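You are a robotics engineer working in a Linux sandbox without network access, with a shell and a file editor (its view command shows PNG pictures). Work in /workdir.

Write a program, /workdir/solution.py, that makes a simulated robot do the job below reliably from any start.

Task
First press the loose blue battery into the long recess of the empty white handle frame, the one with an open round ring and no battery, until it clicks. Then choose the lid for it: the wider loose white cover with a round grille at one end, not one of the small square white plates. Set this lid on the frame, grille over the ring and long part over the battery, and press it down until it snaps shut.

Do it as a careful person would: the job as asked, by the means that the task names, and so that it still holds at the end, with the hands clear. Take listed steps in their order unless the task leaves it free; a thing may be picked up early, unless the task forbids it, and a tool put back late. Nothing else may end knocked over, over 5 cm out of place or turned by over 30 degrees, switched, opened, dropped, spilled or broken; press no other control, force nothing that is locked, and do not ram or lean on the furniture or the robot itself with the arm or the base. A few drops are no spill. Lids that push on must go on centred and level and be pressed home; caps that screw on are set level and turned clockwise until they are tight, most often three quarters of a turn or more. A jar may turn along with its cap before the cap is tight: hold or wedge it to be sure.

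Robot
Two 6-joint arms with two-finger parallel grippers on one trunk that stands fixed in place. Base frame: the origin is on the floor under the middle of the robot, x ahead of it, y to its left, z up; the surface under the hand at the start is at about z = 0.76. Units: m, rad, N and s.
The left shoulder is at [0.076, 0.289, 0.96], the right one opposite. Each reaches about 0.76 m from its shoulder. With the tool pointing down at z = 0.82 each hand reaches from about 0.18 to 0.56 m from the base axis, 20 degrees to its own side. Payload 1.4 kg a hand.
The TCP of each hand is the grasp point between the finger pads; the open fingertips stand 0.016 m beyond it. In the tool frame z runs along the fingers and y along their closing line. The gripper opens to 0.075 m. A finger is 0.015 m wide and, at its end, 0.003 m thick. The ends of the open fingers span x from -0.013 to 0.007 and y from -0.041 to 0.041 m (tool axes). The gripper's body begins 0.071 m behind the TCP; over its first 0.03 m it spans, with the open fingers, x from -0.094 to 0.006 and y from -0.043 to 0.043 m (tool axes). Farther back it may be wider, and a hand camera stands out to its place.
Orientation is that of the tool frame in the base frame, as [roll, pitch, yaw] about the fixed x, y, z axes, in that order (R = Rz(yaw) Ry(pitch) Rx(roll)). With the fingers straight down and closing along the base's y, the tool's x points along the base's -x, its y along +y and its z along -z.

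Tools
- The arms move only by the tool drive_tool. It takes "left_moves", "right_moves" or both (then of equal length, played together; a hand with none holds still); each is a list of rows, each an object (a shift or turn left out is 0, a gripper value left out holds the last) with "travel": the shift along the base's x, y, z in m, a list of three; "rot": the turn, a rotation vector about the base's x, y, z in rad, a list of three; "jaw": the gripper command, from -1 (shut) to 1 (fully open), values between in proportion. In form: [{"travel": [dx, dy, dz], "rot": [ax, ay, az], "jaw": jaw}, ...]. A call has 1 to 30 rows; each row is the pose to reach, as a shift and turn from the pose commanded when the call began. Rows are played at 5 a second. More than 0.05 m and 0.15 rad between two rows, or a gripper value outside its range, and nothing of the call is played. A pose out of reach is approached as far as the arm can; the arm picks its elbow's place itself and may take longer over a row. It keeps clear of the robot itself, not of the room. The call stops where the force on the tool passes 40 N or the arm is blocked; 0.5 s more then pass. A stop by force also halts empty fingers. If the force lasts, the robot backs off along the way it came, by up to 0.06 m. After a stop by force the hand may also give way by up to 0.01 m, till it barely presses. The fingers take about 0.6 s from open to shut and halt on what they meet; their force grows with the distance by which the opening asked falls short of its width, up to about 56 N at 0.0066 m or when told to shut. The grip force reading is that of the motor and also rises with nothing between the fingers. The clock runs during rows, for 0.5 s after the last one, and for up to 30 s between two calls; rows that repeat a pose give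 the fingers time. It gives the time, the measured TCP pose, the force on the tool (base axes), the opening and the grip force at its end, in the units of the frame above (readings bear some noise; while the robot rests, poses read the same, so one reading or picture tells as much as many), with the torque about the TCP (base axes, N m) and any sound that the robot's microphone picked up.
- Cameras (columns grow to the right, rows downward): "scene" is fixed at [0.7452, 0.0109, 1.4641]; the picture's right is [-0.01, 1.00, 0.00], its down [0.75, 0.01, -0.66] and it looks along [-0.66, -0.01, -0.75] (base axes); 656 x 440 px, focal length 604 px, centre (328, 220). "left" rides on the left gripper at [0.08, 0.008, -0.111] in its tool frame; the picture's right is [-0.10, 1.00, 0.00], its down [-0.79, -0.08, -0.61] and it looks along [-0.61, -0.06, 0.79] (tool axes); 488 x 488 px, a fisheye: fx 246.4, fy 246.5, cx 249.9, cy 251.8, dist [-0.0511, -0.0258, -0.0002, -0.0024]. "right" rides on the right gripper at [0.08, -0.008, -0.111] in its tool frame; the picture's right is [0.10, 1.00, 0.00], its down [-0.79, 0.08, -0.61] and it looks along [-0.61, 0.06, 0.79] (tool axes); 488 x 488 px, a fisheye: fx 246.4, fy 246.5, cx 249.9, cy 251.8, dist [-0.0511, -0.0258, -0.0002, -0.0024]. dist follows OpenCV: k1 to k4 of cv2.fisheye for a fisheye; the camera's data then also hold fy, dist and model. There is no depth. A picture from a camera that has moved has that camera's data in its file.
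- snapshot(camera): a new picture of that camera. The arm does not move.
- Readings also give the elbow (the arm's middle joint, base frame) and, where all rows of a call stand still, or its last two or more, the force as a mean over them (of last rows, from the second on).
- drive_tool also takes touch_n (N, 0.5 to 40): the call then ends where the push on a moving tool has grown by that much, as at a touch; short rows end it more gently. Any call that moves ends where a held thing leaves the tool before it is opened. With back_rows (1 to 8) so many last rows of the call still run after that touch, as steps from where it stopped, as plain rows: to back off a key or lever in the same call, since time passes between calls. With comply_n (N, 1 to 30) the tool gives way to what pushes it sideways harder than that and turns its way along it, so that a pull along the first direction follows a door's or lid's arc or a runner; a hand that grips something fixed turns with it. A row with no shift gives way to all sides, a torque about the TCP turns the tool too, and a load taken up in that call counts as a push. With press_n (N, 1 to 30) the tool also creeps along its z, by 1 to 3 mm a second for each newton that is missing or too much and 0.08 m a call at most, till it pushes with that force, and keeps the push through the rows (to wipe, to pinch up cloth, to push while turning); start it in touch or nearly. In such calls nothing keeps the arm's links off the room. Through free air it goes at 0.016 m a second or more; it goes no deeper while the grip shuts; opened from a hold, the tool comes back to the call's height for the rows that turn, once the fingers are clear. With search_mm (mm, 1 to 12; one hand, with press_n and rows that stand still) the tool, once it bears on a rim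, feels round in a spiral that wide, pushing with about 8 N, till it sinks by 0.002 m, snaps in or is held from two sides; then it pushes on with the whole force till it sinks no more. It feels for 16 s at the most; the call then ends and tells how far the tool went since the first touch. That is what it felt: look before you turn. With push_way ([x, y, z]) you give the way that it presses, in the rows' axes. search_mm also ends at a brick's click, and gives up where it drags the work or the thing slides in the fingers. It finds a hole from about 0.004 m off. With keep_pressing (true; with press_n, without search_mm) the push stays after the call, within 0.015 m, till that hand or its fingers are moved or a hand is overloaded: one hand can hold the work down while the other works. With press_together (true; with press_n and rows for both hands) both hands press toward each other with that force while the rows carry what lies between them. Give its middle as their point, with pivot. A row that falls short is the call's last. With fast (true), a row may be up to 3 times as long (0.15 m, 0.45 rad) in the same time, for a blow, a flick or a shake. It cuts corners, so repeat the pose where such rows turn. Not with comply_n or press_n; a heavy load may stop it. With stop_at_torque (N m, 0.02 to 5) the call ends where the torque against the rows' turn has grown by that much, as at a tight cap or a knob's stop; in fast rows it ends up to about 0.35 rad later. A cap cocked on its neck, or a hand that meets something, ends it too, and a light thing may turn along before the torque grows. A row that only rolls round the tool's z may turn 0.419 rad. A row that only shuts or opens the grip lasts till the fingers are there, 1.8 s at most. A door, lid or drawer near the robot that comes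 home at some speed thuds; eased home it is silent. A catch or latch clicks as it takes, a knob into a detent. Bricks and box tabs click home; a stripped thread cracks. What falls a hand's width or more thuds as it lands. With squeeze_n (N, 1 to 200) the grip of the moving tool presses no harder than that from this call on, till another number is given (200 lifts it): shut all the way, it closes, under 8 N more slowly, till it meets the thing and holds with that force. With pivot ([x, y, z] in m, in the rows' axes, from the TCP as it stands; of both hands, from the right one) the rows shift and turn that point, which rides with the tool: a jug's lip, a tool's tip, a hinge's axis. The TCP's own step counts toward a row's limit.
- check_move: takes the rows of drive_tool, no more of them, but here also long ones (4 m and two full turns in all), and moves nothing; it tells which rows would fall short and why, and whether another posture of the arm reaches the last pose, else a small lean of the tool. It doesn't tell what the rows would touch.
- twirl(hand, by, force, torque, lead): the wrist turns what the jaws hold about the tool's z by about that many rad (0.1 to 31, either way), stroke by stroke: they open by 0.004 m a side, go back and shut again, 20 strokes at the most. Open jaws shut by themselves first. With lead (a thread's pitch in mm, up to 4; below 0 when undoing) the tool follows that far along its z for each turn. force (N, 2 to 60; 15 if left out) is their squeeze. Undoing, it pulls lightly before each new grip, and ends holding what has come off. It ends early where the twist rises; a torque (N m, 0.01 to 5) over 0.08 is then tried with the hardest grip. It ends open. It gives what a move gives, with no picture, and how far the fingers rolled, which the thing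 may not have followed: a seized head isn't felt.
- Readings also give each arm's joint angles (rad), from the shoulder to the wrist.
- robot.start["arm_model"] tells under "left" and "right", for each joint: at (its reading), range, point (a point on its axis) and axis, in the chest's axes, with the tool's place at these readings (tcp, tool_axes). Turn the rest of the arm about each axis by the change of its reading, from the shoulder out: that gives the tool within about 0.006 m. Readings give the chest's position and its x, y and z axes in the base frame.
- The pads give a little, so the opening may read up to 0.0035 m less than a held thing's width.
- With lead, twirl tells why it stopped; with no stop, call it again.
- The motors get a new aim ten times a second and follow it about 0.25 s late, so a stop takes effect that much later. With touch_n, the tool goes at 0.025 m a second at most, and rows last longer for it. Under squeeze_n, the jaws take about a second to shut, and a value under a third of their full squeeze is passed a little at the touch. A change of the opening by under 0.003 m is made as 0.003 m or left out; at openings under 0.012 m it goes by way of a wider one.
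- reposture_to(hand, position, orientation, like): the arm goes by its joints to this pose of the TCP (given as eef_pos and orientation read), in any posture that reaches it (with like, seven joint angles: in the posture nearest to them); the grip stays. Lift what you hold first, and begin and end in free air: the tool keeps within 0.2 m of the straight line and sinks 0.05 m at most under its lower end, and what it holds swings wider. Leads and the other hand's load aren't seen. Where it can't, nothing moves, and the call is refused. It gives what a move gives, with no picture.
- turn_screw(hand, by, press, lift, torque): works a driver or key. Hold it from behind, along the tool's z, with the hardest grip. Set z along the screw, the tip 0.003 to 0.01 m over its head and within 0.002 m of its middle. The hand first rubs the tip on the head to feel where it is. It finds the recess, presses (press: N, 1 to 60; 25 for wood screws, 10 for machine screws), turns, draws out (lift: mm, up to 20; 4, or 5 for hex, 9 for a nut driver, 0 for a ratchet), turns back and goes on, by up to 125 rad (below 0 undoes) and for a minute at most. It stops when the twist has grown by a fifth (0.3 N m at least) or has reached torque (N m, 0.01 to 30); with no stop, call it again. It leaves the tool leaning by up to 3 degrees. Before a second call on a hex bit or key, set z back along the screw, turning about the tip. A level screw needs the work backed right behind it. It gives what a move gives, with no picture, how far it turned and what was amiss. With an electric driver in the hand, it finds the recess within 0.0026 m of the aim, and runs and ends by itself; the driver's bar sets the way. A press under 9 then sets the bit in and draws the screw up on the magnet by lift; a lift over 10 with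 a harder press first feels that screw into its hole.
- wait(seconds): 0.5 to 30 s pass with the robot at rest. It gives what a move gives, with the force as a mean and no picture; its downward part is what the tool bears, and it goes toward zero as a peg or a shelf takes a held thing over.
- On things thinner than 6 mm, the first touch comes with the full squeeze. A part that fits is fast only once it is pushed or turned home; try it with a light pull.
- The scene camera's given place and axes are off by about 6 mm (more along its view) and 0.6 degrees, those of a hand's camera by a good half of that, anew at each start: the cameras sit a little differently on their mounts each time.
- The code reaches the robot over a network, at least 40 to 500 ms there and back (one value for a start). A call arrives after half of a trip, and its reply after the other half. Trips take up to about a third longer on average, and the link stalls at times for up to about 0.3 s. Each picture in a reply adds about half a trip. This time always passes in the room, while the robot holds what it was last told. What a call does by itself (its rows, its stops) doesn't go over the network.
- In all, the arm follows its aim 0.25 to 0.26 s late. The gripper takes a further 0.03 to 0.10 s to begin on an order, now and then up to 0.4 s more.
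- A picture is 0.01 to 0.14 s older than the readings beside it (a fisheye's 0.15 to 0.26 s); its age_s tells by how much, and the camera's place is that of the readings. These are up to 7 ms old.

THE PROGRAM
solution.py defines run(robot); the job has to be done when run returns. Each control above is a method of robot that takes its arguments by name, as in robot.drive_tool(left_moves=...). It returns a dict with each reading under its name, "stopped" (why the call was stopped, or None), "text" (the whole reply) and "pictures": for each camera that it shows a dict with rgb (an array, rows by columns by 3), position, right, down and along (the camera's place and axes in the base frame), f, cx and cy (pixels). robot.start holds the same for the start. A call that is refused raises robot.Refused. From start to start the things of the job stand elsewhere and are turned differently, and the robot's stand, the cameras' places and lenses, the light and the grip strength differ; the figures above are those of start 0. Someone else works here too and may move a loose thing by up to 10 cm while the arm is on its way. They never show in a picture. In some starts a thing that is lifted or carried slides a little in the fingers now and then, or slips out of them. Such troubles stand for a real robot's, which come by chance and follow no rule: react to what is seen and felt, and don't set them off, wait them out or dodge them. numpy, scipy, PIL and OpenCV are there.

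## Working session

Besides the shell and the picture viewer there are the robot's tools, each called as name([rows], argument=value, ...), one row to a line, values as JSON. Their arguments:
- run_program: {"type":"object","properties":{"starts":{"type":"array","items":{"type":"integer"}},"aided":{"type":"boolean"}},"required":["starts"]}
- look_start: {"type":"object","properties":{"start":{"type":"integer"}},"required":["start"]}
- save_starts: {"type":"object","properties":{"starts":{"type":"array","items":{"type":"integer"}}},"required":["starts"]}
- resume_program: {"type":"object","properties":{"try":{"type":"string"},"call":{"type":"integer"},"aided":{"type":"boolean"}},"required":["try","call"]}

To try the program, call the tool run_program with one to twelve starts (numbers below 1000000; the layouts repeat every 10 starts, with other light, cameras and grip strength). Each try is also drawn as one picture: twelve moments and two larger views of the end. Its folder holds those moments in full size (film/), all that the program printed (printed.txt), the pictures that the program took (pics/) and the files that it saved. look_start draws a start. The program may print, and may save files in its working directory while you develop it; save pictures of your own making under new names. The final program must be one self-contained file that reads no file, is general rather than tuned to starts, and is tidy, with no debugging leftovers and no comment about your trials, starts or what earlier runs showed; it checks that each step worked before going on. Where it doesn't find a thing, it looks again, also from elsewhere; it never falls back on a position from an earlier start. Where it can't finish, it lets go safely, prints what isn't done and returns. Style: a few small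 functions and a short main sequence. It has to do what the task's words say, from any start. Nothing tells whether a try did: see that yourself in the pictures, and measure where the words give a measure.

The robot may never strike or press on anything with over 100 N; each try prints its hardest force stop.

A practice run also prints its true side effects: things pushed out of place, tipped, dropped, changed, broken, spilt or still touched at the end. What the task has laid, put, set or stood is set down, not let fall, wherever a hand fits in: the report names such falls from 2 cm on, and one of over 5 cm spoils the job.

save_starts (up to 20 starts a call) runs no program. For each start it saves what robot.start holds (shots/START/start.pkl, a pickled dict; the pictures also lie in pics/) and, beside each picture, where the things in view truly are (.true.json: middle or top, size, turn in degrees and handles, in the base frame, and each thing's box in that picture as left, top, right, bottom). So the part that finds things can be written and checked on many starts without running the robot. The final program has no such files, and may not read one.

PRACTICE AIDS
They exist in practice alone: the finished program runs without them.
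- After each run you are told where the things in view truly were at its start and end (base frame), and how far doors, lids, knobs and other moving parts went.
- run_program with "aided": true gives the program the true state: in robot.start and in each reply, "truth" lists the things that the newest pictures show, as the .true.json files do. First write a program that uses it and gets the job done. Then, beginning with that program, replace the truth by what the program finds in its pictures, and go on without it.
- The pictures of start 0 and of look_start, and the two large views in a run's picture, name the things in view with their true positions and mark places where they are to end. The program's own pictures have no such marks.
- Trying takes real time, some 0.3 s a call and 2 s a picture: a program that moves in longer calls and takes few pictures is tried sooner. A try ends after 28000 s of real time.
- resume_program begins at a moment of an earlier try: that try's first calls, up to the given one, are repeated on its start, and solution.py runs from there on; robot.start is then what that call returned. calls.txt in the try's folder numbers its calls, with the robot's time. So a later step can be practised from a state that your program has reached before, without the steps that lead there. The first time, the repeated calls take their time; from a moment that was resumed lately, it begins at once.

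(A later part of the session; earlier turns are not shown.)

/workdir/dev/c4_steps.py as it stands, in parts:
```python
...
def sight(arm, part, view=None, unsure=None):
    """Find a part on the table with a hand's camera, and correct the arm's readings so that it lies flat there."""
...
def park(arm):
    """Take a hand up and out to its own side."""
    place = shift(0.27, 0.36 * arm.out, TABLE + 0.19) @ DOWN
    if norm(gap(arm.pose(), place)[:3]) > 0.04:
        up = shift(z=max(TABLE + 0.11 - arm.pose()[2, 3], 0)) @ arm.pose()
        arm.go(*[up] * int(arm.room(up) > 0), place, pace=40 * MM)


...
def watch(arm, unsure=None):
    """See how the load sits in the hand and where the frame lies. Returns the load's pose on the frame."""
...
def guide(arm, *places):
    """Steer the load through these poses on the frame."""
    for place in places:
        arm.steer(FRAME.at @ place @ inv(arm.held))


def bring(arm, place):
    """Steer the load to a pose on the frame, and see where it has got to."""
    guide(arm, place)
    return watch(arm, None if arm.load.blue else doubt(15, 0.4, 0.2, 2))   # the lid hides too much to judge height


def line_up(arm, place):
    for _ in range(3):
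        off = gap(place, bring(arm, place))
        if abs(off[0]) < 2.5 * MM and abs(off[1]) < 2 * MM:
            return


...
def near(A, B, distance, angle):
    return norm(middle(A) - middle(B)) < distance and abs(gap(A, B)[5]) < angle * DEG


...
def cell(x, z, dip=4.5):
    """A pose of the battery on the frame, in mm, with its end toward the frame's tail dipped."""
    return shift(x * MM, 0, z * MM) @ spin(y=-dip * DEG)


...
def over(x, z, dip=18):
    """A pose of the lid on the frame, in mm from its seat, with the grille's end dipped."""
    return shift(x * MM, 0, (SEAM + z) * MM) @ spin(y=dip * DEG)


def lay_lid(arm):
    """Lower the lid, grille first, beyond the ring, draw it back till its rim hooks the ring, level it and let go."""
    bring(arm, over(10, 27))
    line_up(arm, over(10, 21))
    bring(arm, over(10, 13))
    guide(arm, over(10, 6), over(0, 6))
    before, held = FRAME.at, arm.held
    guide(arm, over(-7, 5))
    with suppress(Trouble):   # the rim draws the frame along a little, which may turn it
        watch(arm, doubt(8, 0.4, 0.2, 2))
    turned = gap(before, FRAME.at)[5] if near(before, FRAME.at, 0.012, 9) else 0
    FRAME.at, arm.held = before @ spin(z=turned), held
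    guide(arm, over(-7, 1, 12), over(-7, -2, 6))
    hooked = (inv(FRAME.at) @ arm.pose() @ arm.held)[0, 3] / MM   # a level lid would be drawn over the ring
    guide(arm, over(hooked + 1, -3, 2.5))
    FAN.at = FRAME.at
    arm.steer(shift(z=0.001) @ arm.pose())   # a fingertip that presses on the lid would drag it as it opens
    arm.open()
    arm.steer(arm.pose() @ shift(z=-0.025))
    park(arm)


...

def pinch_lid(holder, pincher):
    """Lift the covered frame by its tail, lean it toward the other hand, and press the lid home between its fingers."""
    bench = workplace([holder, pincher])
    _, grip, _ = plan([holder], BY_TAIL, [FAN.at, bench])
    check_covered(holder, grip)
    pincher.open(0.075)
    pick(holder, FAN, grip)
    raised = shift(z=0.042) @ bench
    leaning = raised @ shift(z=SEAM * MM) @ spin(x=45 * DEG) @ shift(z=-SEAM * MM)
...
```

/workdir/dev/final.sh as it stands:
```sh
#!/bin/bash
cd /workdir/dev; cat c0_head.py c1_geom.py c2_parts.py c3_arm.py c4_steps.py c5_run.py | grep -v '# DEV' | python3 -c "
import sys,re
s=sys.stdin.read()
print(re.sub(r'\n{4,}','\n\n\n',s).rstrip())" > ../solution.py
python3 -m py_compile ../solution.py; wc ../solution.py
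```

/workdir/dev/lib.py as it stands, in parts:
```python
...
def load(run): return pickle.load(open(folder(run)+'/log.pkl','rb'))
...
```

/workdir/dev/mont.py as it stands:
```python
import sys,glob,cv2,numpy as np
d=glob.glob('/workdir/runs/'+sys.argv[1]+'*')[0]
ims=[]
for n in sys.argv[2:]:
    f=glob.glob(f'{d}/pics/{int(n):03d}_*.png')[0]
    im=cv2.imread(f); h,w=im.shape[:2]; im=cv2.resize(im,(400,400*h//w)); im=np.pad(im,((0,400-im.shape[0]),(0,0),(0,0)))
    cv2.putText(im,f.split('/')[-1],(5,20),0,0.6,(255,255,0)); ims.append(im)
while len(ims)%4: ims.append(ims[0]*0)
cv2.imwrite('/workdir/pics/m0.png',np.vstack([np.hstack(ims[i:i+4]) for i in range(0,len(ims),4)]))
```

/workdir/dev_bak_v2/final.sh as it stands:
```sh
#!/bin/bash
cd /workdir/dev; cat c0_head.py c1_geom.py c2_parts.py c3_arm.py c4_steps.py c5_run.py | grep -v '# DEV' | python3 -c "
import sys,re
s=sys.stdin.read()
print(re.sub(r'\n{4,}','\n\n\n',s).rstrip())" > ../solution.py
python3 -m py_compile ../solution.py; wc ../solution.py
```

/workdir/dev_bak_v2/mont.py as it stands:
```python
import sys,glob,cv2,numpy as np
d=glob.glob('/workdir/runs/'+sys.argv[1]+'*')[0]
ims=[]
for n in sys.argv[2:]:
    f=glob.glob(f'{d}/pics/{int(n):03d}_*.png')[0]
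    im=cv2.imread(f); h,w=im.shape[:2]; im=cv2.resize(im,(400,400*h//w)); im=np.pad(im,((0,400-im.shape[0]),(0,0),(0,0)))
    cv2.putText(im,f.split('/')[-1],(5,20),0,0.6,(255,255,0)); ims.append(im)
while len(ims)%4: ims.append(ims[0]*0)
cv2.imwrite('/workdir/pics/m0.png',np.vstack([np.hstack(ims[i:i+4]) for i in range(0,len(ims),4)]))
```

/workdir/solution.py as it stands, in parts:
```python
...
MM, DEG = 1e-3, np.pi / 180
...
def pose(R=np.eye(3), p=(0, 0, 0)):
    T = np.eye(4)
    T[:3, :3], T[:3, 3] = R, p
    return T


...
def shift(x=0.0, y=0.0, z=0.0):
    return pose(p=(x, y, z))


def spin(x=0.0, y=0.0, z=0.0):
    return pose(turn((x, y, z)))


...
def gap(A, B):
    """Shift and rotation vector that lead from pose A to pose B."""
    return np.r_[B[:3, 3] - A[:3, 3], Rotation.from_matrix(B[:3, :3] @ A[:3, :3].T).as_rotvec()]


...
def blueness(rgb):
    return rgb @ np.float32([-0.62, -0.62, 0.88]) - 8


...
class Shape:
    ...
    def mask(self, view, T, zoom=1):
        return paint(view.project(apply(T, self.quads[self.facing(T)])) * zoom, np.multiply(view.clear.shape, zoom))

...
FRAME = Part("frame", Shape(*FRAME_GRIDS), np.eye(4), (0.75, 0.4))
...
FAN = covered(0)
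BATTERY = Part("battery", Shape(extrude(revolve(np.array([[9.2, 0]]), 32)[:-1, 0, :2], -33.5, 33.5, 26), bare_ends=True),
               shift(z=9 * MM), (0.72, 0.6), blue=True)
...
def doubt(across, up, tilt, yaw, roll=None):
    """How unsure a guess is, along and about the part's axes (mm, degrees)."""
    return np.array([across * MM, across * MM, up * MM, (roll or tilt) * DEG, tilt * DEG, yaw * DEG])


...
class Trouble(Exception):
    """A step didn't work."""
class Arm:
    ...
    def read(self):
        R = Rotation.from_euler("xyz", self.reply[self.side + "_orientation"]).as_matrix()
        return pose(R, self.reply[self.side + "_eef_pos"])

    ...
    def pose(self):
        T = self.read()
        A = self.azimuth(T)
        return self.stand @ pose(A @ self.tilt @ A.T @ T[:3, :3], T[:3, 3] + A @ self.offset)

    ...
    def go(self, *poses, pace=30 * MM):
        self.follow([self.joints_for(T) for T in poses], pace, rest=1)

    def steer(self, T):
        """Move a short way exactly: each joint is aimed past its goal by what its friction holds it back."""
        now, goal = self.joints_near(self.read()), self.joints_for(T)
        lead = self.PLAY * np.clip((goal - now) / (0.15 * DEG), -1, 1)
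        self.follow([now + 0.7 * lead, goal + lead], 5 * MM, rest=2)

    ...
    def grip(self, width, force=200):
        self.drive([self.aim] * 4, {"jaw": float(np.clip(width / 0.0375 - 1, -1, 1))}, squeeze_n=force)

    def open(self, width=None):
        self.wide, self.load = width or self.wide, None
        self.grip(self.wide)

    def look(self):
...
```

```bash
cd /workdir; cat > dev/lay.sh <<'E'
#!/bin/bash
for d in /workdir/runs/$(printf %03d $1)_start${2:-*}; do echo == ${d##*/}
awk '{a[NR]=$0} /blue/ {for(i=NR-'${N:-14}';i<=NR;i++) print a[i]}' $d/out.txt | grep -v "plan\|^ *[0-9]* t *[0-9.]* l \|see cov\|p\[ *2[0-9][0-9]\. *-3" | sed 's/ t *[0-9.]* [lr] / /; s/ hand \[.*//; s/ b\[[^r]*/ /; s/ \+/ /g; s/\[ /[/g; s/\. / /g; s/\.\]/]/g; s/ \]/]/g; s/ F\[[^]]*\] w/ w/; s/fix \[[^]]*\]//' | cut -c1-110; done
E
N=15 bash dev/lay.sh 108
```

```text
== 108_start112
107 p[288 -16 808] off[-2 -2 1] w58.6 F[304 -7] 180 r[-31.5 3 44] y-1 t18 z-4 
108 p[298 -16 807] off[-2 -1 0] w58.6 F[304 -7] 180 r[-40.5 2 44] y-1 t19 z-5 
109 p[302 -15 806] off[-4 -0 0] w58.6 F[306 -9] -179 r[-43.5 0.9 43] y-1 t18 z-5 
 see frame l0.91 l0.93 l0.89 f0.69 #28  moved [2 -4] 0.9
 rel [-0.9 -2.7 14.9 mm | -0.2 18.2 -1.0 deg]
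111 p[305 -16 804] off[-5 -1 1] w58.6 F[306 -8] -179 r[-46.5 0.9 35] y-1 t12 z-5 
112 p[309 -15 804] off[-5 -1 4] w58.6 F[306 -8] -179 r[-48.5 0.9 30] y-1 t7 z-3 
113 p[310 -15 805] off[-0 -0 5] w58.6 F[307 -8] -179 r[-48.5 0.9 28] y0 t4 z-1 
114 p[309 -15 805] off[-1 -1 -4] w58.6 F[306 -8] -179 r[-49.5 1 28] y-1 t4 z-1 
115 p[309 -15 805] off[-2 -1 -4] w74.6 F[307 -8] -179 r[-49.5 1 27] y-1 t3 z-2 
116 p[304 -15 827] off[-3 -3 -8] w74.6 F[307 -8] -179 r[-49.5 1 27] y-1 t3 z-2 
 blue 0.0
== 108_start95
 see frame l0.91 l0.90 l0.91 f0.68 #24  moved [3.6 -3.2] 1.4
 rel [-0.7 -2.2 16.2 mm | 0.8 17.4 -1.4 deg]
 91 p[300 -35 805] off[-2 -0 3] w58.9 F[308 -17] -178 r[-49.5 -0.1 29] y0 t5 z-3 
 92 p[301 -34 806] off[0 0 5] w58.9 F[309 -16] -179 r[-49.5 -0 28] y1 t3 z0 
 93 p[302 -34 807] off[-0 -1 -4] w58.9 F[308 -16] -179 r[-50.5 -1 28] y1 t3 z0 
 94 p[301 -33 807] off[-1 -0 -4] w74.9 F[308 -16] -179 r[-49.5 -1 27] y1 t3 z-2 
 blue 0.0
== 108_start96
 89 p[260 -16 812] off[2 1 4] w58.9 F[303 -13] 179 r[-33.5 1.3 46] y-1 t18 z-3 
 90 p[270 -16 811] off[-1 -0 2] w58.9 F[303 -13] 179 r[-41.5 0.2 45] y-1 t18 z-4 
 91 p[276 -16 809] off[-3 -1 1] w58.9 F[306 -13] 179 r[-43.5 0.1 43] y-1 t18 z-5 
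 see frame l1.01 l1.02 l1.00 f0.74 #26  moved [5.1 -2.9] 0.5
 rel [0.5 -2.2 16.5 mm | 0.2 17.5 -0.7 deg]
 93 p[279 -16 808] off[-2 1 3] w58.9 F[305 -13] 179 r[-47.5 -0.9 37] y0 t12 z-4 
 94 p[283 -17 807] off[-2 0 4] w58.9 F[306 -13] 179 r[-48.5 -0.9 30] y0 t6 z-3 
 95 p[285 -17 806] off[0 0 5] w58.9 F[306 -13] 179 r[-49.5 0 27] y0 t3 z-1 
 96 p[285 -16 808] off[-0 -0 -3] w58.9 F[306 -12] 178 r[-49.5 -0.9 28] y1 t3 z0 
 97 p[286 -16 808] off[-0 -1 -3] w74.9 F[306 -12] 178 r[-49.5 0.1 27] y1 t3 z-2 
 98 p[284 -18 831] off[-1 -3 -7] w74.9 F[306 -12] 178 r[-49.5 0.1 27] y1 t3 z-2 
 blue 0.0
== 108_start97
 90 p[288 -10 812] off[1 3 5] w59.0 F[305 6] -178 r[-32.4 1.3 46] y0 t18 z-2 
 91 p[297 -11 811] off[-3 -2 2] w59.0 F[305 5] -178 r[-41.4 2.6 45] y0 t18 z-3 
 92 p[304 -10 810] off[-4 -0 1] w59.0 F[310 3] -177 r[-43.4 1.6 43] y-1 t18 z-4 
 see frame l0.94 l0.94 l0.90 f0.73 #26  moved [4.6 -2.9] 1.6
 rel [-1.2 -1.7 16.6 mm | 0.6 17.8 -1.7 deg]
 94 p[307 -11 808] off[-2 -0 3] w59.0 F[309 2] -176 r[-47.5 -0.3 35] y-1 t12 z-5 
 95 p[310 -10 809] off[-2 0 6] w59.0 F[310 2] -176 r[-48.5 -0.2 29] y0 t6 z-3 
 96 p[312 -10 810] off[1 1 8] w59.0 F[310 2] -176 r[-50.5 -0.1 27] y-1 t3 z-2 
 97 p[312 -9 810] off[-1 -1 -4] w59.0 F[310 2] -176 r[-50.5 -0.1 27] y-1 t3 z-1 
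 98 p[312 -9 811] off[-1 -0 -4] w75.0 F[311 2] -176 r[-50.5 -0.1 24] y-1 t0 z-1 
 99 p[310 -10 833] off[-1 -3 -8] w75.0 F[311 2] -176 r[-50.5 -0.1 24] y-1 t0 z-1 
 blue 0.0
== 108_start98
 92 p[276 -14 809] off[1 1 4] w58.9 F[306 5] 180 r[-32.5 2 45] y-1 t18 z-3 
 93 p[286 -14 809] off[-2 -0 2] w58.9 F[306 5] 180 r[-42.5 2 45] y-1 t18 z-3 
 94 p[293 -15 807] off[-3 -1 1] w58.9 F[312 2] -179 r[-44.5 0.9 43] y-2 t18 z-5 
 see frame l0.97 l0.97 l0.94 f0.83 #26  moved [4.4 -3.3] 1.7
 rel [-0.6 -2.3 16.6 mm | 0.8 17.4 -1.9 deg]
 96 p[295 -15 806] off[-3 -0 3] w58.9 F[312 3] -179 r[-46.5 -0.1 35] y0 t12 z-5 
 97 p[298 -15 806] off[-3 0 6] w58.9 F[313 3] -179 r[-48.5 0.9 30] y-1 t6 z-3 
 98 p[299 -15 807] off[1 -0 8] w58.9 F[313 3] -179 r[-49.5 1 28] y-1 t4 z-1 
 99 p[299 -15 808] off[-1 -1 -3] w58.9 F[313 3] -179 r[-49.5 1 29] y-1 t4 z0 
100 p[299 -15 808] off[-1 -1 -3] w74.9 F[313 3] -179 r[-49.5 1 27] y0 t3 z-2 
101 p[298 -20 832] off[-3 -2 -6] w74.9 F[313 3] -179 r[-49.5 1 27] y0 t3 z-2 
 blue 0.0
== 108_start99
 85 p[279 -14 810] off[-1 0 3] w58.9 F[309 -7] 179 r[-32.5 2.3 46] y-1 t18 z-2 
 86 p[289 -16 810] off[-3 -0 2] w58.9 F[309 -8] 179 r[-41.5 2.2 46] y-1 t18 z-2 
 87 p[295 -14 808] off[-4 -0 1] w58.9 F[312 -9] 180 r[-43.5 0 44] y-2 t18 z-4 
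 see frame l0.93 l0.93 l0.91 f0.73 #24  moved [3.4 -2.4] 1.0
 rel [-0.9 -2.3 16.6 mm | 0.4 17.6 -1.2 deg]
 89 p[299 -14 806] off[-2 1 3] w58.9 F[312 -9] 180 r[-46.5 0 36] y-1 t12 z-4 
 90 p[302 -14 805] off[-2 1 5] w58.9 F[312 -9] 180 r[-49.5 0 30] y-1 t6 z-3 
 91 p[303 -14 805] off[0 1 5] w58.9 F[313 -8] 179 r[-49.5 0 27] y0 t3 z-1 
 92 p[304 -13 807] off[-0 -0 -3] w58.9 F[313 -8] 179 r[-50.5 -1 28] y0 t3 z0 
 93 p[303 -13 807] off[-1 -0 -3] w74.9 F[313 -8] 179 r[-49.5 -1 27] y1 t3 z-2 
 94 p[301 -14 830] off[-2 -3 -7] w74.9 F[313 -8] 179 r[-49.5 -1 27] y1 t3 z-2 
 blue 0.0
```

```bash
cd /workdir; python3 - <<'E'
p='dev/c4_steps.py'
s=open(p).read()
a=s.index('def lay_lid(arm):'); b=s.index('def pinch_lid')
s=s[:a]+'''def hook_lid(arm):
    """Lower the lid, grille first, beyond the ring, and draw it back till its rim hooks the ring."""
    bring(arm, over(10, 27))
    line_up(arm, over(10, 21))
    bring(arm, over(10, 13))
    guide(arm, over(10, 6), over(0, 6), over(-7, 5))
    before, held = FRAME.at, arm.held
    with suppress(Trouble):   # the rim draws the frame along a little, which may turn it
        watch(arm, doubt(8, 0.4, 0.2, 2))
    turned = gap(before, FRAME.at)[5] if near(before, FRAME.at, 0.012, 9) else 0
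    FRAME.at, arm.held = before @ spin(z=turned), held


def lay_lid(arm):
    """Hook the lid on the ring, level it and let go."""
    hook_lid(arm)
    guide(arm, over(-7, 1, 12), over(-7, -2, 6))
    hooked = (inv(FRAME.at) @ arm.pose() @ arm.held)[0, 3] / MM   # a level lid would be drawn over the ring
    guide(arm, over(hooked + 1, -3, 2.5))
    FAN.at = FRAME.at
    arm.steer(shift(z=0.001) @ arm.pose())   # a fingertip that presses on the lid would drag it as it opens
    arm.open()
    arm.steer(arm.pose() @ shift(z=-0.025))
    park(arm)


def check_covered(arm, grip):
    """Look down on the lid: if the battery shows beside it, it lies too far askew to be gripped with the frame."""
    arm.go(shift(z=0.065) @ FAN.at @ grip.pose)
    view = arm.look()
    sight(arm, FAN, view)
    battery = BATTERY.shape.mask(view, inv(view.T) @ FAN.at @ cell(-86, 11, 0))
    showing = cv2.dilate(battery, np.ones((31, 31))) * (blueness(view.rgb) > 0)
    print('     blue', showing.sum() / battery.sum())  # DEV
    if showing.sum() > 0.04 * battery.sum():
        raise Trouble("the lid lies askew")


'''+s[b:]
open(p,'w').write(s)
E
bash dev/final.sh; python3 -c "import ast;ast.parse(open('/workdir/solution.py').read())"; awk 'length>125{print FILENAME": "FNR": "length}' solution.py; grep -n -i "dev\b\|truth\|open(\"\|pickle\|imwrite" solution.py; cp solution.py dev/final_v3.py; md5sum solution.py
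```

```text
 1048  6143 46036 ../solution.py
82d9d34838bafde17371e9b4a90012eb  solution.py
```

run_program(starts=[120,121,122,123,124,125,126,127,128,129], aided=false)

```text
start 120: the program ran to its end; ended at 328 s after 176 calls; force stops 0; side effects: none; picture: runs/109_start120/film.png
truly, at the start (base frame, m): handle frame middle [0.338, -0.043, 0.771], turned -103.0 degrees; rear shell middle [0.387, -0.2, 0.779], turned 90.0 degrees; battery cell middle [0.335, 0.17, 0.769], turned 90.0 degrees; screw tray middle [0.619, 0.028, 0.773], turned 94.0 degrees; screw tray middle [0.638, 0.115, 0.773], turned 96.0 degrees; vane wheel middle [0.438, 0.47, 0.783], turned to 0.0 degrees (shut 0.0, open 360.0); fan rotor middle [0.588, -0.422, 0.793], turned to 0.0 degrees (shut 0.0, open 360.0); motor housing middle [0.588, -0.422, 0.773], turned -135.0 degrees
truly, at the end (base frame, m): handle frame middle [0.339, -0.042, 0.771], turned -104.0 degrees; motor plug middle [0.535, -0.379, 0.763], turned -130.0 degrees; motor lead middle [0.555, -0.392, 0.775]; air speed tester middle [0.497, 0.508, 0.778], turned 90.0 degrees; fan button middle [0.348, -0.062, 0.769], slid to -0.0 (shut 0.0, open 0.001); fan rotor middle [0.588, -0.422, 0.793], turned to 0.0 degrees (shut 0.0, open 360.0); rear shell middle [0.34, -0.042, 0.784], turned -104.0 degrees; motor housing middle [0.588, -0.422, 0.773], turned -135.0 degrees; driver bit middle [0.623, 0.315, 0.778], turned to 0.0 degrees (shut 0.0, open 360.0); cooling plate lead middle [0.637, -0.43, 0.764]; cooling plate middle [0.669, -0.451, 0.762], turned 82.0 degrees
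truly, parts that move: vane wheel turns from 0 (shut) to 360 (open) degrees: 0 at the start, 0 to 0 on the way, 0 at the end; fan rotor turns from 0 (shut) to 360 (open) degrees: 0 at the start, 0 to 0 on the way, 0 at the end; driver bit turns from 0 (shut) to 360 (open) degrees: 0 at the start, 0 to 0 on the way, 0 at the end; fan rotor turns from 0 (shut) to 360 (open) degrees: 0 at the start, 0 to 0 on the way, 0 at the end; fan rotor turns from 0 (shut) to 360 (open) degrees: 0 at the start, 0 to 0 on the way, 0 at the end; driver lever turns from 0 (shut) to 7 (open) degrees: -0 at the start, -0 to -0 on the way, -0 at the end; fan button slides from 0 (shut) to 1 (open) mm: -0 at the start, -0 to -0 on the way, -0 at the end
Trouble: the left arm was stopped: stopped in row 8 (left hand): the held thing left the tool; the commanded pose is now the measured one.
Done: the battery has clicked in and the lid has snapped shut.

start 121: the program ran to its end; ended at 244 s after 145 calls; force stops 0; side effects: none; picture: runs/109_start121/film.png
truly, at the start (base frame, m): handle frame middle [0.275, 0.013, 0.771], turned -50.0 degrees; rear shell middle [0.437, -0.2, 0.779], turned 90.0 degrees; battery cell middle [0.385, 0.17, 0.769], turned 90.0 degrees; vane wheel middle [0.488, 0.47, 0.783], turned to 0.0 degrees (shut 0.0, open 360.0); screw tray middle [0.688, 0.115, 0.773], turned 96.0 degrees; screw tray middle [0.669, 0.028, 0.773], turned 94.0 degrees
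truly, at the end (base frame, m): handle frame middle [0.279, 0.02, 0.771], turned -47.0 degrees; rear shell middle [0.28, 0.021, 0.784], turned -47.0 degrees; air speed tester middle [0.547, 0.508, 0.778], turned 90.0 degrees; cell charger plug middle [0.488, 0.66, 0.83], turned 90.0 degrees; fan rotor middle [0.638, -0.422, 0.793], turned to 0.0 degrees (shut 0.0, open 360.0); motor housing middle [0.638, -0.422, 0.773], turned -135.0 degrees; driver bit middle [0.673, 0.315, 0.778], turned to 0.0 degrees (shut 0.0, open 360.0)
truly, parts that move: vane wheel turns from 0 (shut) to 360 (open) degrees: 0 at the start, 0 to 0 on the way, 0 at the end; fan rotor turns from 0 (shut) to 360 (open) degrees: 0 at the start, 0 to 0 on the way, 0 at the end; driver bit turns from 0 (shut) to 360 (open) degrees: 0 at the start, 0 to 0 on the way, 0 at the end; fan button slides from 0 (shut) to 1 (open) mm: -0 at the start, -0 to -0 on the way, -0 at the end; fan rotor turns from 0 (shut) to 360 (open) degrees: 0 at the start, 0 to 0 on the way, 0 at the end; fan rotor turns from 0 (shut) to 360 (open) degrees: 0 at the start, 0 to 0 on the way, 0 at the end
Done: the battery has clicked in and the lid has snapped shut.

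start 122: the program ran to its end; ended at 282 s after 161 calls; force stops 0; side effects: none; picture: runs/109_start122/film.png
truly, at the start (base frame, m): handle frame middle [0.217, -0.07, 0.771], turned 9.0 degrees; rear shell middle [0.387, -0.15, 0.779], turned 90.0 degrees; battery cell middle [0.335, 0.22, 0.769], turned 90.0 degrees; screw tray middle [0.619, 0.078, 0.773], turned 94.0 degrees; screw tray middle [0.638, 0.165, 0.773], turned 96.0 degrees; fan rotor middle [0.588, -0.372, 0.793], turned to 0.0 degrees (shut 0.0, open 360.0); motor housing middle [0.588, -0.372, 0.773], turned -135.0 degrees; driver bit middle [0.623, 0.365, 0.778], turned to 0.0 degrees (shut 0.0, open 360.0)
truly, at the end (base frame, m): handle frame middle [0.216, -0.074, 0.771], turned 10.0 degrees; vane wheel middle [0.438, 0.52, 0.783], turned to 0.0 degrees (shut 0.0, open 360.0); motor lead middle [0.555, -0.342, 0.775]; air speed tester middle [0.497, 0.558, 0.778], turned 90.0 degrees; fan rotor middle [0.588, -0.372, 0.793], turned to 0.0 degrees (shut 0.0, open 360.0); motor housing middle [0.588, -0.372, 0.773], turned -135.0 degrees; rear shell middle [0.216, -0.073, 0.784], turned 10.0 degrees; driver bit middle [0.623, 0.365, 0.778], turned to 0.0 degrees (shut 0.0, open 360.0); cell charger plug middle [0.438, 0.71, 0.83], turned 90.0 degrees; cooling plate middle [0.669, -0.401, 0.762], turned 82.0 degrees; screw tray middle [0.638, 0.165, 0.773], turned 96.0 degrees
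truly, parts that move: fan rotor turns from 0 (shut) to 360 (open) degrees: 0 at the start, 0 to 0 on the way, 0 at the end; driver bit turns from 0 (shut) to 360 (open) degrees: 0 at the start, 0 to 0 on the way, 0 at the end; vane wheel turns from 0 (shut) to 360 (open) degrees: 0 at the start, 0 to 0 on the way, 0 at the end; fan rotor turns from 0 (shut) to 360 (open) degrees: 0 at the start, 0 to 0 on the way, 0 at the end; fan rotor turns from 0 (shut) to 360 (open) degrees: 0 at the start, 0 to 0 on the way, 0 at the end; driver lever turns from 0 (shut) to 7 (open) degrees: -0 at the start, -0 to -0 on the way, -0 at the end; fan button slides from 0 (shut) to 1 (open) mm: -0 at the start, -0 to -0 on the way, -0 at the end
Done: the battery has clicked in and the lid has snapped shut.

start 123: the program ran to its end; ended at 187 s after 111 calls; force stops 0; side effects: none; picture: runs/109_start123/film.png
truly, at the start (base frame, m): handle frame middle [0.369, 0.003, 0.771], turned 90.0 degrees; rear shell middle [0.387, -0.2, 0.779], turned 90.0 degrees; battery cell middle [0.335, 0.17, 0.769], turned 90.0 degrees; screw tray middle [0.619, 0.028, 0.773], turned 94.0 degrees; screw tray middle [0.638, 0.115, 0.773], turned 96.0 degrees; fan rotor middle [0.588, -0.422, 0.793], turned to 0.0 degrees (shut 0.0, open 360.0); motor housing middle [0.588, -0.422, 0.773], turned -135.0 degrees; driver bit middle [0.623, 0.315, 0.778], turned to 0.0 degrees (shut 0.0, open 360.0); vane wheel middle [0.438, 0.47, 0.783], turned to 0.0 degrees (shut 0.0, open 360.0); fan rotor middle [0.745, -0.123, 0.793], turned to 0.0 degrees (shut 0.0, open 360.0); motor housing middle [0.745, -0.123, 0.773], turned 142.0 degrees
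truly, at the end (base frame, m): handle frame middle [0.357, -0.013, 0.771], turned 95.0 degrees; vane wheel middle [0.438, 0.47, 0.783], turned to 0.0 degrees (shut 0.0, open 360.0); motor plug middle [0.535, -0.379, 0.763], turned -130.0 degrees; air speed tester middle [0.497, 0.508, 0.778], turned 90.0 degrees; motor lead middle [0.555, -0.392, 0.775]; cell charger plug middle [0.438, 0.66, 0.83], turned 90.0 degrees; rear shell middle [0.355, -0.013, 0.784], turned 96.0 degrees; fan rotor middle [0.588, -0.422, 0.793], turned to 0.0 degrees (shut 0.0, open 360.0); motor housing middle [0.588, -0.422, 0.773], turned -135.0 degrees; driver bit middle [0.623, 0.315, 0.778], turned to 0.0 degrees (shut 0.0, open 360.0); cell charger cord middle [0.484, 0.7, 0.769]
truly, parts that move: fan rotor turns from 0 (shut) to 360 (open) degrees: 0 at the start, 0 to 0 on the way, 0 at the end; driver bit turns from 0 (shut) to 360 (open) degrees: 0 at the start, 0 to 0 on the way, 0 at the end; vane wheel turns from 0 (shut) to 360 (open) degrees: 0 at the start, 0 to 0 on the way, 0 at the end; fan rotor turns from 0 (shut) to 360 (open) degrees: 0 at the start, 0 to 0 on the way, 0 at the end; fan rotor turns from 0 (shut) to 360 (open) degrees: 0 at the start, 0 to 0 on the way, 0 at the end; driver lever turns from 0 (shut) to 7 (open) degrees: -0 at the start, -0 to -0 on the way, -0 at the end; fan button slides from 0 (shut) to 1 (open) mm: -0 at the start, -0 to -0 on the way, -0 at the end
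Done: the battery has clicked in and the lid has snapped shut.

start 124: the program ran to its end; ended at 237 s after 137 calls; force stops 0; side effects: none; picture: runs/109_start124/film.png
truly, at the start (base frame, m): handle frame middle [0.255, 0.049, 0.771], turned 83.0 degrees; battery cell middle [0.335, 0.17, 0.769], turned 90.0 degrees; rear shell middle [0.387, -0.2, 0.779], turned 90.0 degrees; screw tray middle [0.619, 0.028, 0.773], turned 94.0 degrees; screw tray middle [0.638, 0.115, 0.773], turned 96.0 degrees; vane wheel middle [0.438, 0.47, 0.783], turned to 0.0 degrees (shut 0.0, open 360.0)
truly, at the end (base frame, m): handle frame middle [0.261, 0.052, 0.771], turned 82.0 degrees; motor plug middle [0.535, -0.379, 0.763], turned -130.0 degrees; motor lead middle [0.555, -0.392, 0.775]; rear shell middle [0.259, 0.052, 0.784], turned 82.0 degrees; air speed tester middle [0.497, 0.508, 0.778], turned 90.0 degrees; fan rotor middle [0.588, -0.422, 0.793], turned to 0.0 degrees (shut 0.0, open 360.0); motor housing middle [0.588, -0.422, 0.773], turned -135.0 degrees; driver bit middle [0.623, 0.315, 0.778], turned to 0.0 degrees (shut 0.0, open 360.0); cooling plate middle [0.669, -0.451, 0.762], turned 82.0 degrees
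truly, parts that move: vane wheel turns from 0 (shut) to 360 (open) degrees: 0 at the start, 0 to 0 on the way, 0 at the end; fan rotor turns from 0 (shut) to 360 (open) degrees: 0 at the start, 0 to 0 on the way, 0 at the end; driver bit turns from 0 (shut) to 360 (open) degrees: 0 at the start, 0 to 0 on the way, 0 at the end; fan button slides from 0 (shut) to 1 (open) mm: -0 at the start, -0 to -0 on the way, -0 at the end; fan rotor turns from 0 (shut) to 360 (open) degrees: 0 at the start, 0 to 0 on the way, 0 at the end; fan rotor turns from 0 (shut) to 360 (open) degrees: 0 at the start, 0 to 0 on the way, 0 at the end; driver lever turns from 0 (shut) to 7 (open) degrees: -0 at the start, -0 to -0 on the way, -0 at the end
Done: the battery has clicked in and the lid has snapped shut.

start 125: the program ran to its end; ended at 276 s after 141 calls; force stops 0; side effects: none; picture: runs/109_start125/film.png
truly, at the start (base frame, m): handle frame middle [0.332, 0.045, 0.771], turned -13.0 degrees; rear shell middle [0.387, -0.15, 0.779], turned 90.0 degrees; battery cell middle [0.335, 0.22, 0.769], turned 90.0 degrees; screw tray middle [0.619, 0.078, 0.773], turned 94.0 degrees; screw tray middle [0.638, 0.165, 0.773], turned 96.0 degrees; fan rotor middle [0.588, -0.372, 0.793], turned to 0.0 degrees (shut 0.0, open 360.0); motor housing middle [0.588, -0.372, 0.773], turned -135.0 degrees; driver bit middle [0.623, 0.365, 0.778], turned to 0.0 degrees (shut 0.0, open 360.0); vane wheel middle [0.438, 0.52, 0.783], turned to 0.0 degrees (shut 0.0, open 360.0)
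truly, at the end (base frame, m): handle frame middle [0.328, 0.047, 0.771], turned -9.0 degrees; rear shell middle [0.329, 0.049, 0.784], turned -9.0 degrees; air speed tester middle [0.496, 0.558, 0.778], turned 90.0 degrees; fan rotor middle [0.588, -0.372, 0.793], turned to 0.0 degrees (shut 0.0, open 360.0); motor housing middle [0.588, -0.372, 0.773], turned -135.0 degrees; driver bit middle [0.623, 0.365, 0.778], turned to 0.0 degrees (shut 0.0, open 360.0)
truly, parts that move: fan rotor turns from 0 (shut) to 360 (open) degrees: 0 at the start, 0 to 0 on the way, 0 at the end; driver bit turns from 0 (shut) to 360 (open) degrees: 0 at the start, 0 to 0 on the way, 0 at the end; vane wheel turns from 0 (shut) to 360 (open) degrees: 0 at the start, 0 to 0 on the way, 0 at the end; fan rotor turns from 0 (shut) to 360 (open) degrees: 0 at the start, 0 to 0 on the way, 0 at the end; fan rotor turns from 0 (shut) to 360 (open) degrees: 0 at the start, 0 to 0 on the way, 0 at the end; fan button slides from 0 (shut) to 1 (open) mm: -0 at the start, -0 to -0 on the way, -0 at the end; driver lever turns from 0 (shut) to 7 (open) degrees: -0 at the start, -0 to -0 on the way, -0 at the end
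Done: the battery has clicked in and the lid has snapped shut.

start 126: the program ran to its end; ended at 310 s after 145 calls; force stops 0; side effects: none; picture: runs/109_start126/film.png
truly, at the start (base frame, m): handle frame middle [0.339, -0.023, 0.771], turned -20.0 degrees; rear shell middle [0.437, -0.25, 0.779], turned 90.0 degrees; battery cell middle [0.385, 0.12, 0.769], turned 90.0 degrees; screw tray middle [0.669, -0.022, 0.773], turned 94.0 degrees; screw tray middle [0.688, 0.065, 0.773], turned 96.0 degrees; vane wheel middle [0.488, 0.42, 0.783], turned to 0.0 degrees (shut 0.0, open 360.0); fan rotor middle [0.638, -0.472, 0.793], turned to 0.0 degrees (shut 0.0, open 360.0); motor housing middle [0.638, -0.472, 0.773], turned -135.0 degrees
truly, at the end (base frame, m): handle frame middle [0.34, -0.023, 0.771], turned -20.0 degrees; cell charger plug middle [0.488, 0.61, 0.83], turned 90.0 degrees; air speed tester middle [0.547, 0.458, 0.778], turned 90.0 degrees; rear shell middle [0.341, -0.021, 0.784], turned -20.0 degrees; cell charger cord middle [0.534, 0.65, 0.769]; fan rotor middle [0.638, -0.472, 0.793], turned to 0.0 degrees (shut 0.0, open 360.0); motor housing middle [0.638, -0.472, 0.773], turned -135.0 degrees
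truly, parts that move: vane wheel turns from 0 (shut) to 360 (open) degrees: 0 at the start, 0 to 0 on the way, 0 at the end; fan rotor turns from 0 (shut) to 360 (open) degrees: 0 at the start, 0 to 0 on the way, 0 at the end; driver bit turns from 0 (shut) to 360 (open) degrees: 0 at the start, 0 to 0 on the way, 0 at the end; fan button slides from 0 (shut) to 1 (open) mm: -0 at the start, -0 to -0 on the way, -0 at the end; fan rotor turns from 0 (shut) to 360 (open) degrees: 0 at the start, 0 to 0 on the way, 0 at the end; fan rotor turns from 0 (shut) to 360 (open) degrees: 0 at the start, 0 to 0 on the way, 0 at the end
Done: the battery has clicked in and the lid has snapped shut.

start 127: the program ran to its end; ended at 274 s after 144 calls; force stops 0; side effects: none; picture: runs/109_start127/film.png
truly, at the start (base frame, m): handle frame middle [0.261, -0.029, 0.771], turned -165.0 degrees; battery cell middle [0.335, 0.12, 0.769], turned 90.0 degrees; rear shell middle [0.387, -0.25, 0.779], turned 90.0 degrees; screw tray middle [0.619, -0.022, 0.773], turned 94.0 degrees; screw tray middle [0.638, 0.065, 0.773], turned 96.0 degrees; fan rotor middle [0.588, -0.472, 0.793], turned to 0.0 degrees (shut 0.0, open 360.0); vane wheel middle [0.438, 0.42, 0.783], turned to 0.0 degrees (shut 0.0, open 360.0); motor housing middle [0.588, -0.472, 0.773], turned -135.0 degrees
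truly, at the end (base frame, m): handle frame middle [0.263, -0.024, 0.771], turned -163.0 degrees; air speed tester middle [0.497, 0.458, 0.778], turned 90.0 degrees; motor plug middle [0.535, -0.429, 0.763], turned -130.0 degrees; cell charger plug middle [0.438, 0.61, 0.83], turned 90.0 degrees; motor lead middle [0.555, -0.442, 0.775]; rear shell middle [0.263, -0.025, 0.784], turned -163.0 degrees; fan rotor middle [0.588, -0.472, 0.793], turned to 0.0 degrees (shut 0.0, open 360.0); motor housing middle [0.588, -0.472, 0.773], turned -135.0 degrees; driver bit middle [0.623, 0.265, 0.778], turned to 0.0 degrees (shut 0.0, open 360.0); cell charger cord middle [0.484, 0.65, 0.769]
truly, parts that move: fan rotor turns from 0 (shut) to 360 (open) degrees: 0 at the start, 0 to 0 on the way, 0 at the end; vane wheel turns from 0 (shut) to 360 (open) degrees: 0 at the start, 0 to 0 on the way, 0 at the end; driver bit turns from 0 (shut) to 360 (open) degrees: 0 at the start, 0 to 0 on the way, 0 at the end; fan button slides from 0 (shut) to 1 (open) mm: -0 at the start, -0 to -0 on the way, -0 at the end; fan rotor turns from 0 (shut) to 360 (open) degrees: 0 at the start, 0 to 0 on the way, 0 at the end; fan rotor turns from 0 (shut) to 360 (open) degrees: 0 at the start, 0 to 0 on the way, 0 at the end; driver lever turns from 0 (shut) to 7 (open) degrees: -0 at the start, -0 to -0 on the way, -0 at the end
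Done: the battery has clicked in and the lid has snapped shut.

start 128: the program ran to its end; ended at 550 s after 306 calls; force stops 0; side effects: none; picture: runs/109_start128/film.png
truly, at the start (base frame, m): handle frame middle [0.363, 0.073, 0.771], turned 64.0 degrees; rear shell middle [0.437, -0.15, 0.779], turned 90.0 degrees; battery cell middle [0.385, 0.22, 0.769], turned 90.0 degrees; screw tray middle [0.669, 0.079, 0.773], turned 94.0 degrees; motor lead middle [0.606, -0.342, 0.775]; screw tray middle [0.688, 0.165, 0.773], turned 96.0 degrees
truly, at the end (base frame, m): handle frame middle [0.361, 0.068, 0.771], turned 66.0 degrees; vane wheel middle [0.488, 0.52, 0.783], turned to 0.0 degrees (shut 0.0, open 360.0); rear shell middle [0.36, 0.068, 0.784], turned 67.0 degrees; motor lead middle [0.606, -0.342, 0.775]; air speed tester middle [0.546, 0.558, 0.778], turned 90.0 degrees; fan rotor middle [0.638, -0.372, 0.793], turned to 0.0 degrees (shut 0.0, open 360.0); motor housing middle [0.638, -0.372, 0.773], turned -135.0 degrees; cell charger plug middle [0.488, 0.71, 0.83], turned 90.0 degrees; driver bit middle [0.673, 0.365, 0.778], turned to 0.0 degrees (shut 0.0, open 360.0)
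truly, parts that move: vane wheel turns from 0 (shut) to 360 (open) degrees: 0 at the start, 0 to 0 on the way, 0 at the end; driver bit turns from 0 (shut) to 360 (open) degrees: 0 at the start, 0 to 0 on the way, 0 at the end; fan rotor turns from 0 (shut) to 360 (open) degrees: 0 at the start, 0 to 0 on the way, 0 at the end; fan rotor turns from 0 (shut) to 360 (open) degrees: 0 at the start, 0 to 0 on the way, 0 at the end; fan rotor turns from 0 (shut) to 360 (open) degrees: 0 at the start, 0 to 0 on the way, 0 at the end; driver lever turns from 0 (shut) to 7 (open) degrees: -0 at the start, -0 to -0 on the way, -0 at the end; fan button slides from 0 (shut) to 1 (open) mm: -0 at the start, -0 to -0 on the way, -0 at the end
Trouble: the left arm was stopped: stopped in row 8 (left hand): the held thing left the tool; the commanded pose is now the measured one.
Trouble: the lid isn't seen on the frame.
Trouble: the lid isn't seen on the frame.
Done: the battery has clicked in and the lid has snapped shut.

start 129: the program ran to its end; ended at 245 s after 141 calls; force stops 0; side effects: none; picture: runs/109_start129/film.png
truly, at the start (base frame, m): handle frame middle [0.328, -0.012, 0.771], turned 27.0 degrees; rear shell middle [0.387, -0.2, 0.779], turned 90.0 degrees; battery cell middle [0.335, 0.17, 0.769], turned 90.0 degrees; fan rotor middle [0.588, -0.422, 0.793], turned to 0.0 degrees (shut 0.0, open 360.0); motor housing middle [0.588, -0.422, 0.773], turned -135.0 degrees; screw tray middle [0.619, 0.028, 0.773], turned 94.0 degrees; screw tray middle [0.638, 0.115, 0.773], turned 96.0 degrees; vane wheel middle [0.438, 0.47, 0.783], turned to 0.0 degrees (shut 0.0, open 360.0); driver bit middle [0.623, 0.315, 0.778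], turned to 0.0 degrees (shut 0.0, open 360.0); cooling plate lead middle [0.637, -0.43, 0.764]; fan rotor middle [0.745, -0.123, 0.793], turned to 0.0 degrees (shut 0.0, open 360.0)
truly, at the end (base frame, m): handle frame middle [0.328, -0.015, 0.771], turned 27.0 degrees; motor plug middle [0.535, -0.379, 0.763], turned -130.0 degrees; air speed tester middle [0.497, 0.508, 0.778], turned 90.0 degrees; motor lead middle [0.555, -0.392, 0.775]; fan rotor middle [0.588, -0.422, 0.793], turned to 0.0 degrees (shut 0.0, open 360.0); motor housing middle [0.588, -0.422, 0.773], turned -135.0 degrees; driver bit middle [0.623, 0.315, 0.778], turned to 0.0 degrees (shut 0.0, open 360.0); rear shell middle [0.327, -0.014, 0.784], turned 27.0 degrees; cooling plate lead middle [0.637, -0.43, 0.764]; cell charger cord middle [0.484, 0.7, 0.769]; cooling plate middle [0.669, -0.451, 0.762], turned 82.0 degrees
truly, parts that move: fan rotor turns from 0 (shut) to 360 (open) degrees: 0 at the start, 0 to 0 on the way, 0 at the end; vane wheel turns from 0 (shut) to 360 (open) degrees: 0 at the start, 0 to 0 on the way, 0 at the end; driver bit turns from 0 (shut) to 360 (open) degrees: 0 at the start, 0 to 0 on the way, 0 at the end; fan rotor turns from 0 (shut) to 360 (open) degrees: 0 at the start, 0 to 0 on the way, 0 at the end; fan rotor turns from 0 (shut) to 360 (open) degrees: 0 at the start, 0 to 0 on the way, 0 at the end; fan button slides from 0 (shut) to 1 (open) mm: -0 at the start, -0 to -0 on the way, -0 at the end
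Done: the battery has clicked in and the lid has snapped shut.
```

```bash
cd /workdir; python3 - <<'E'
import glob,json
fs=sorted(glob.glob('/workdir/runs/109_start128/pics/*.json'))
calls=[l.split() for l in open('/workdir/runs/109_start128/calls.txt')]
snaps=[c for c in calls if c[3]=='snapshot']
fs=[f for f in fs if '/000_' not in f]
out=[]
for f,c in zip(fs,snaps):
    j=json.load(open(f))
    if 'right' in f and abs(j['right'][2])>0.5: print(f[-14:],c); out.append(f[-14:-11])
print(len(fs),len(snaps))
open('/tmp/ids','w').write(' '.join(out))
E
python3 dev/mont.py 109_start128 $(cat /tmp/ids)
```

```text
156_right.json ['130', '217.9', 's', 'snapshot']
238_right.json ['204', '350.8', 's', 'snapshot']
317_right.json ['278', '487.2', 's', 'snapshot']
87 87
```

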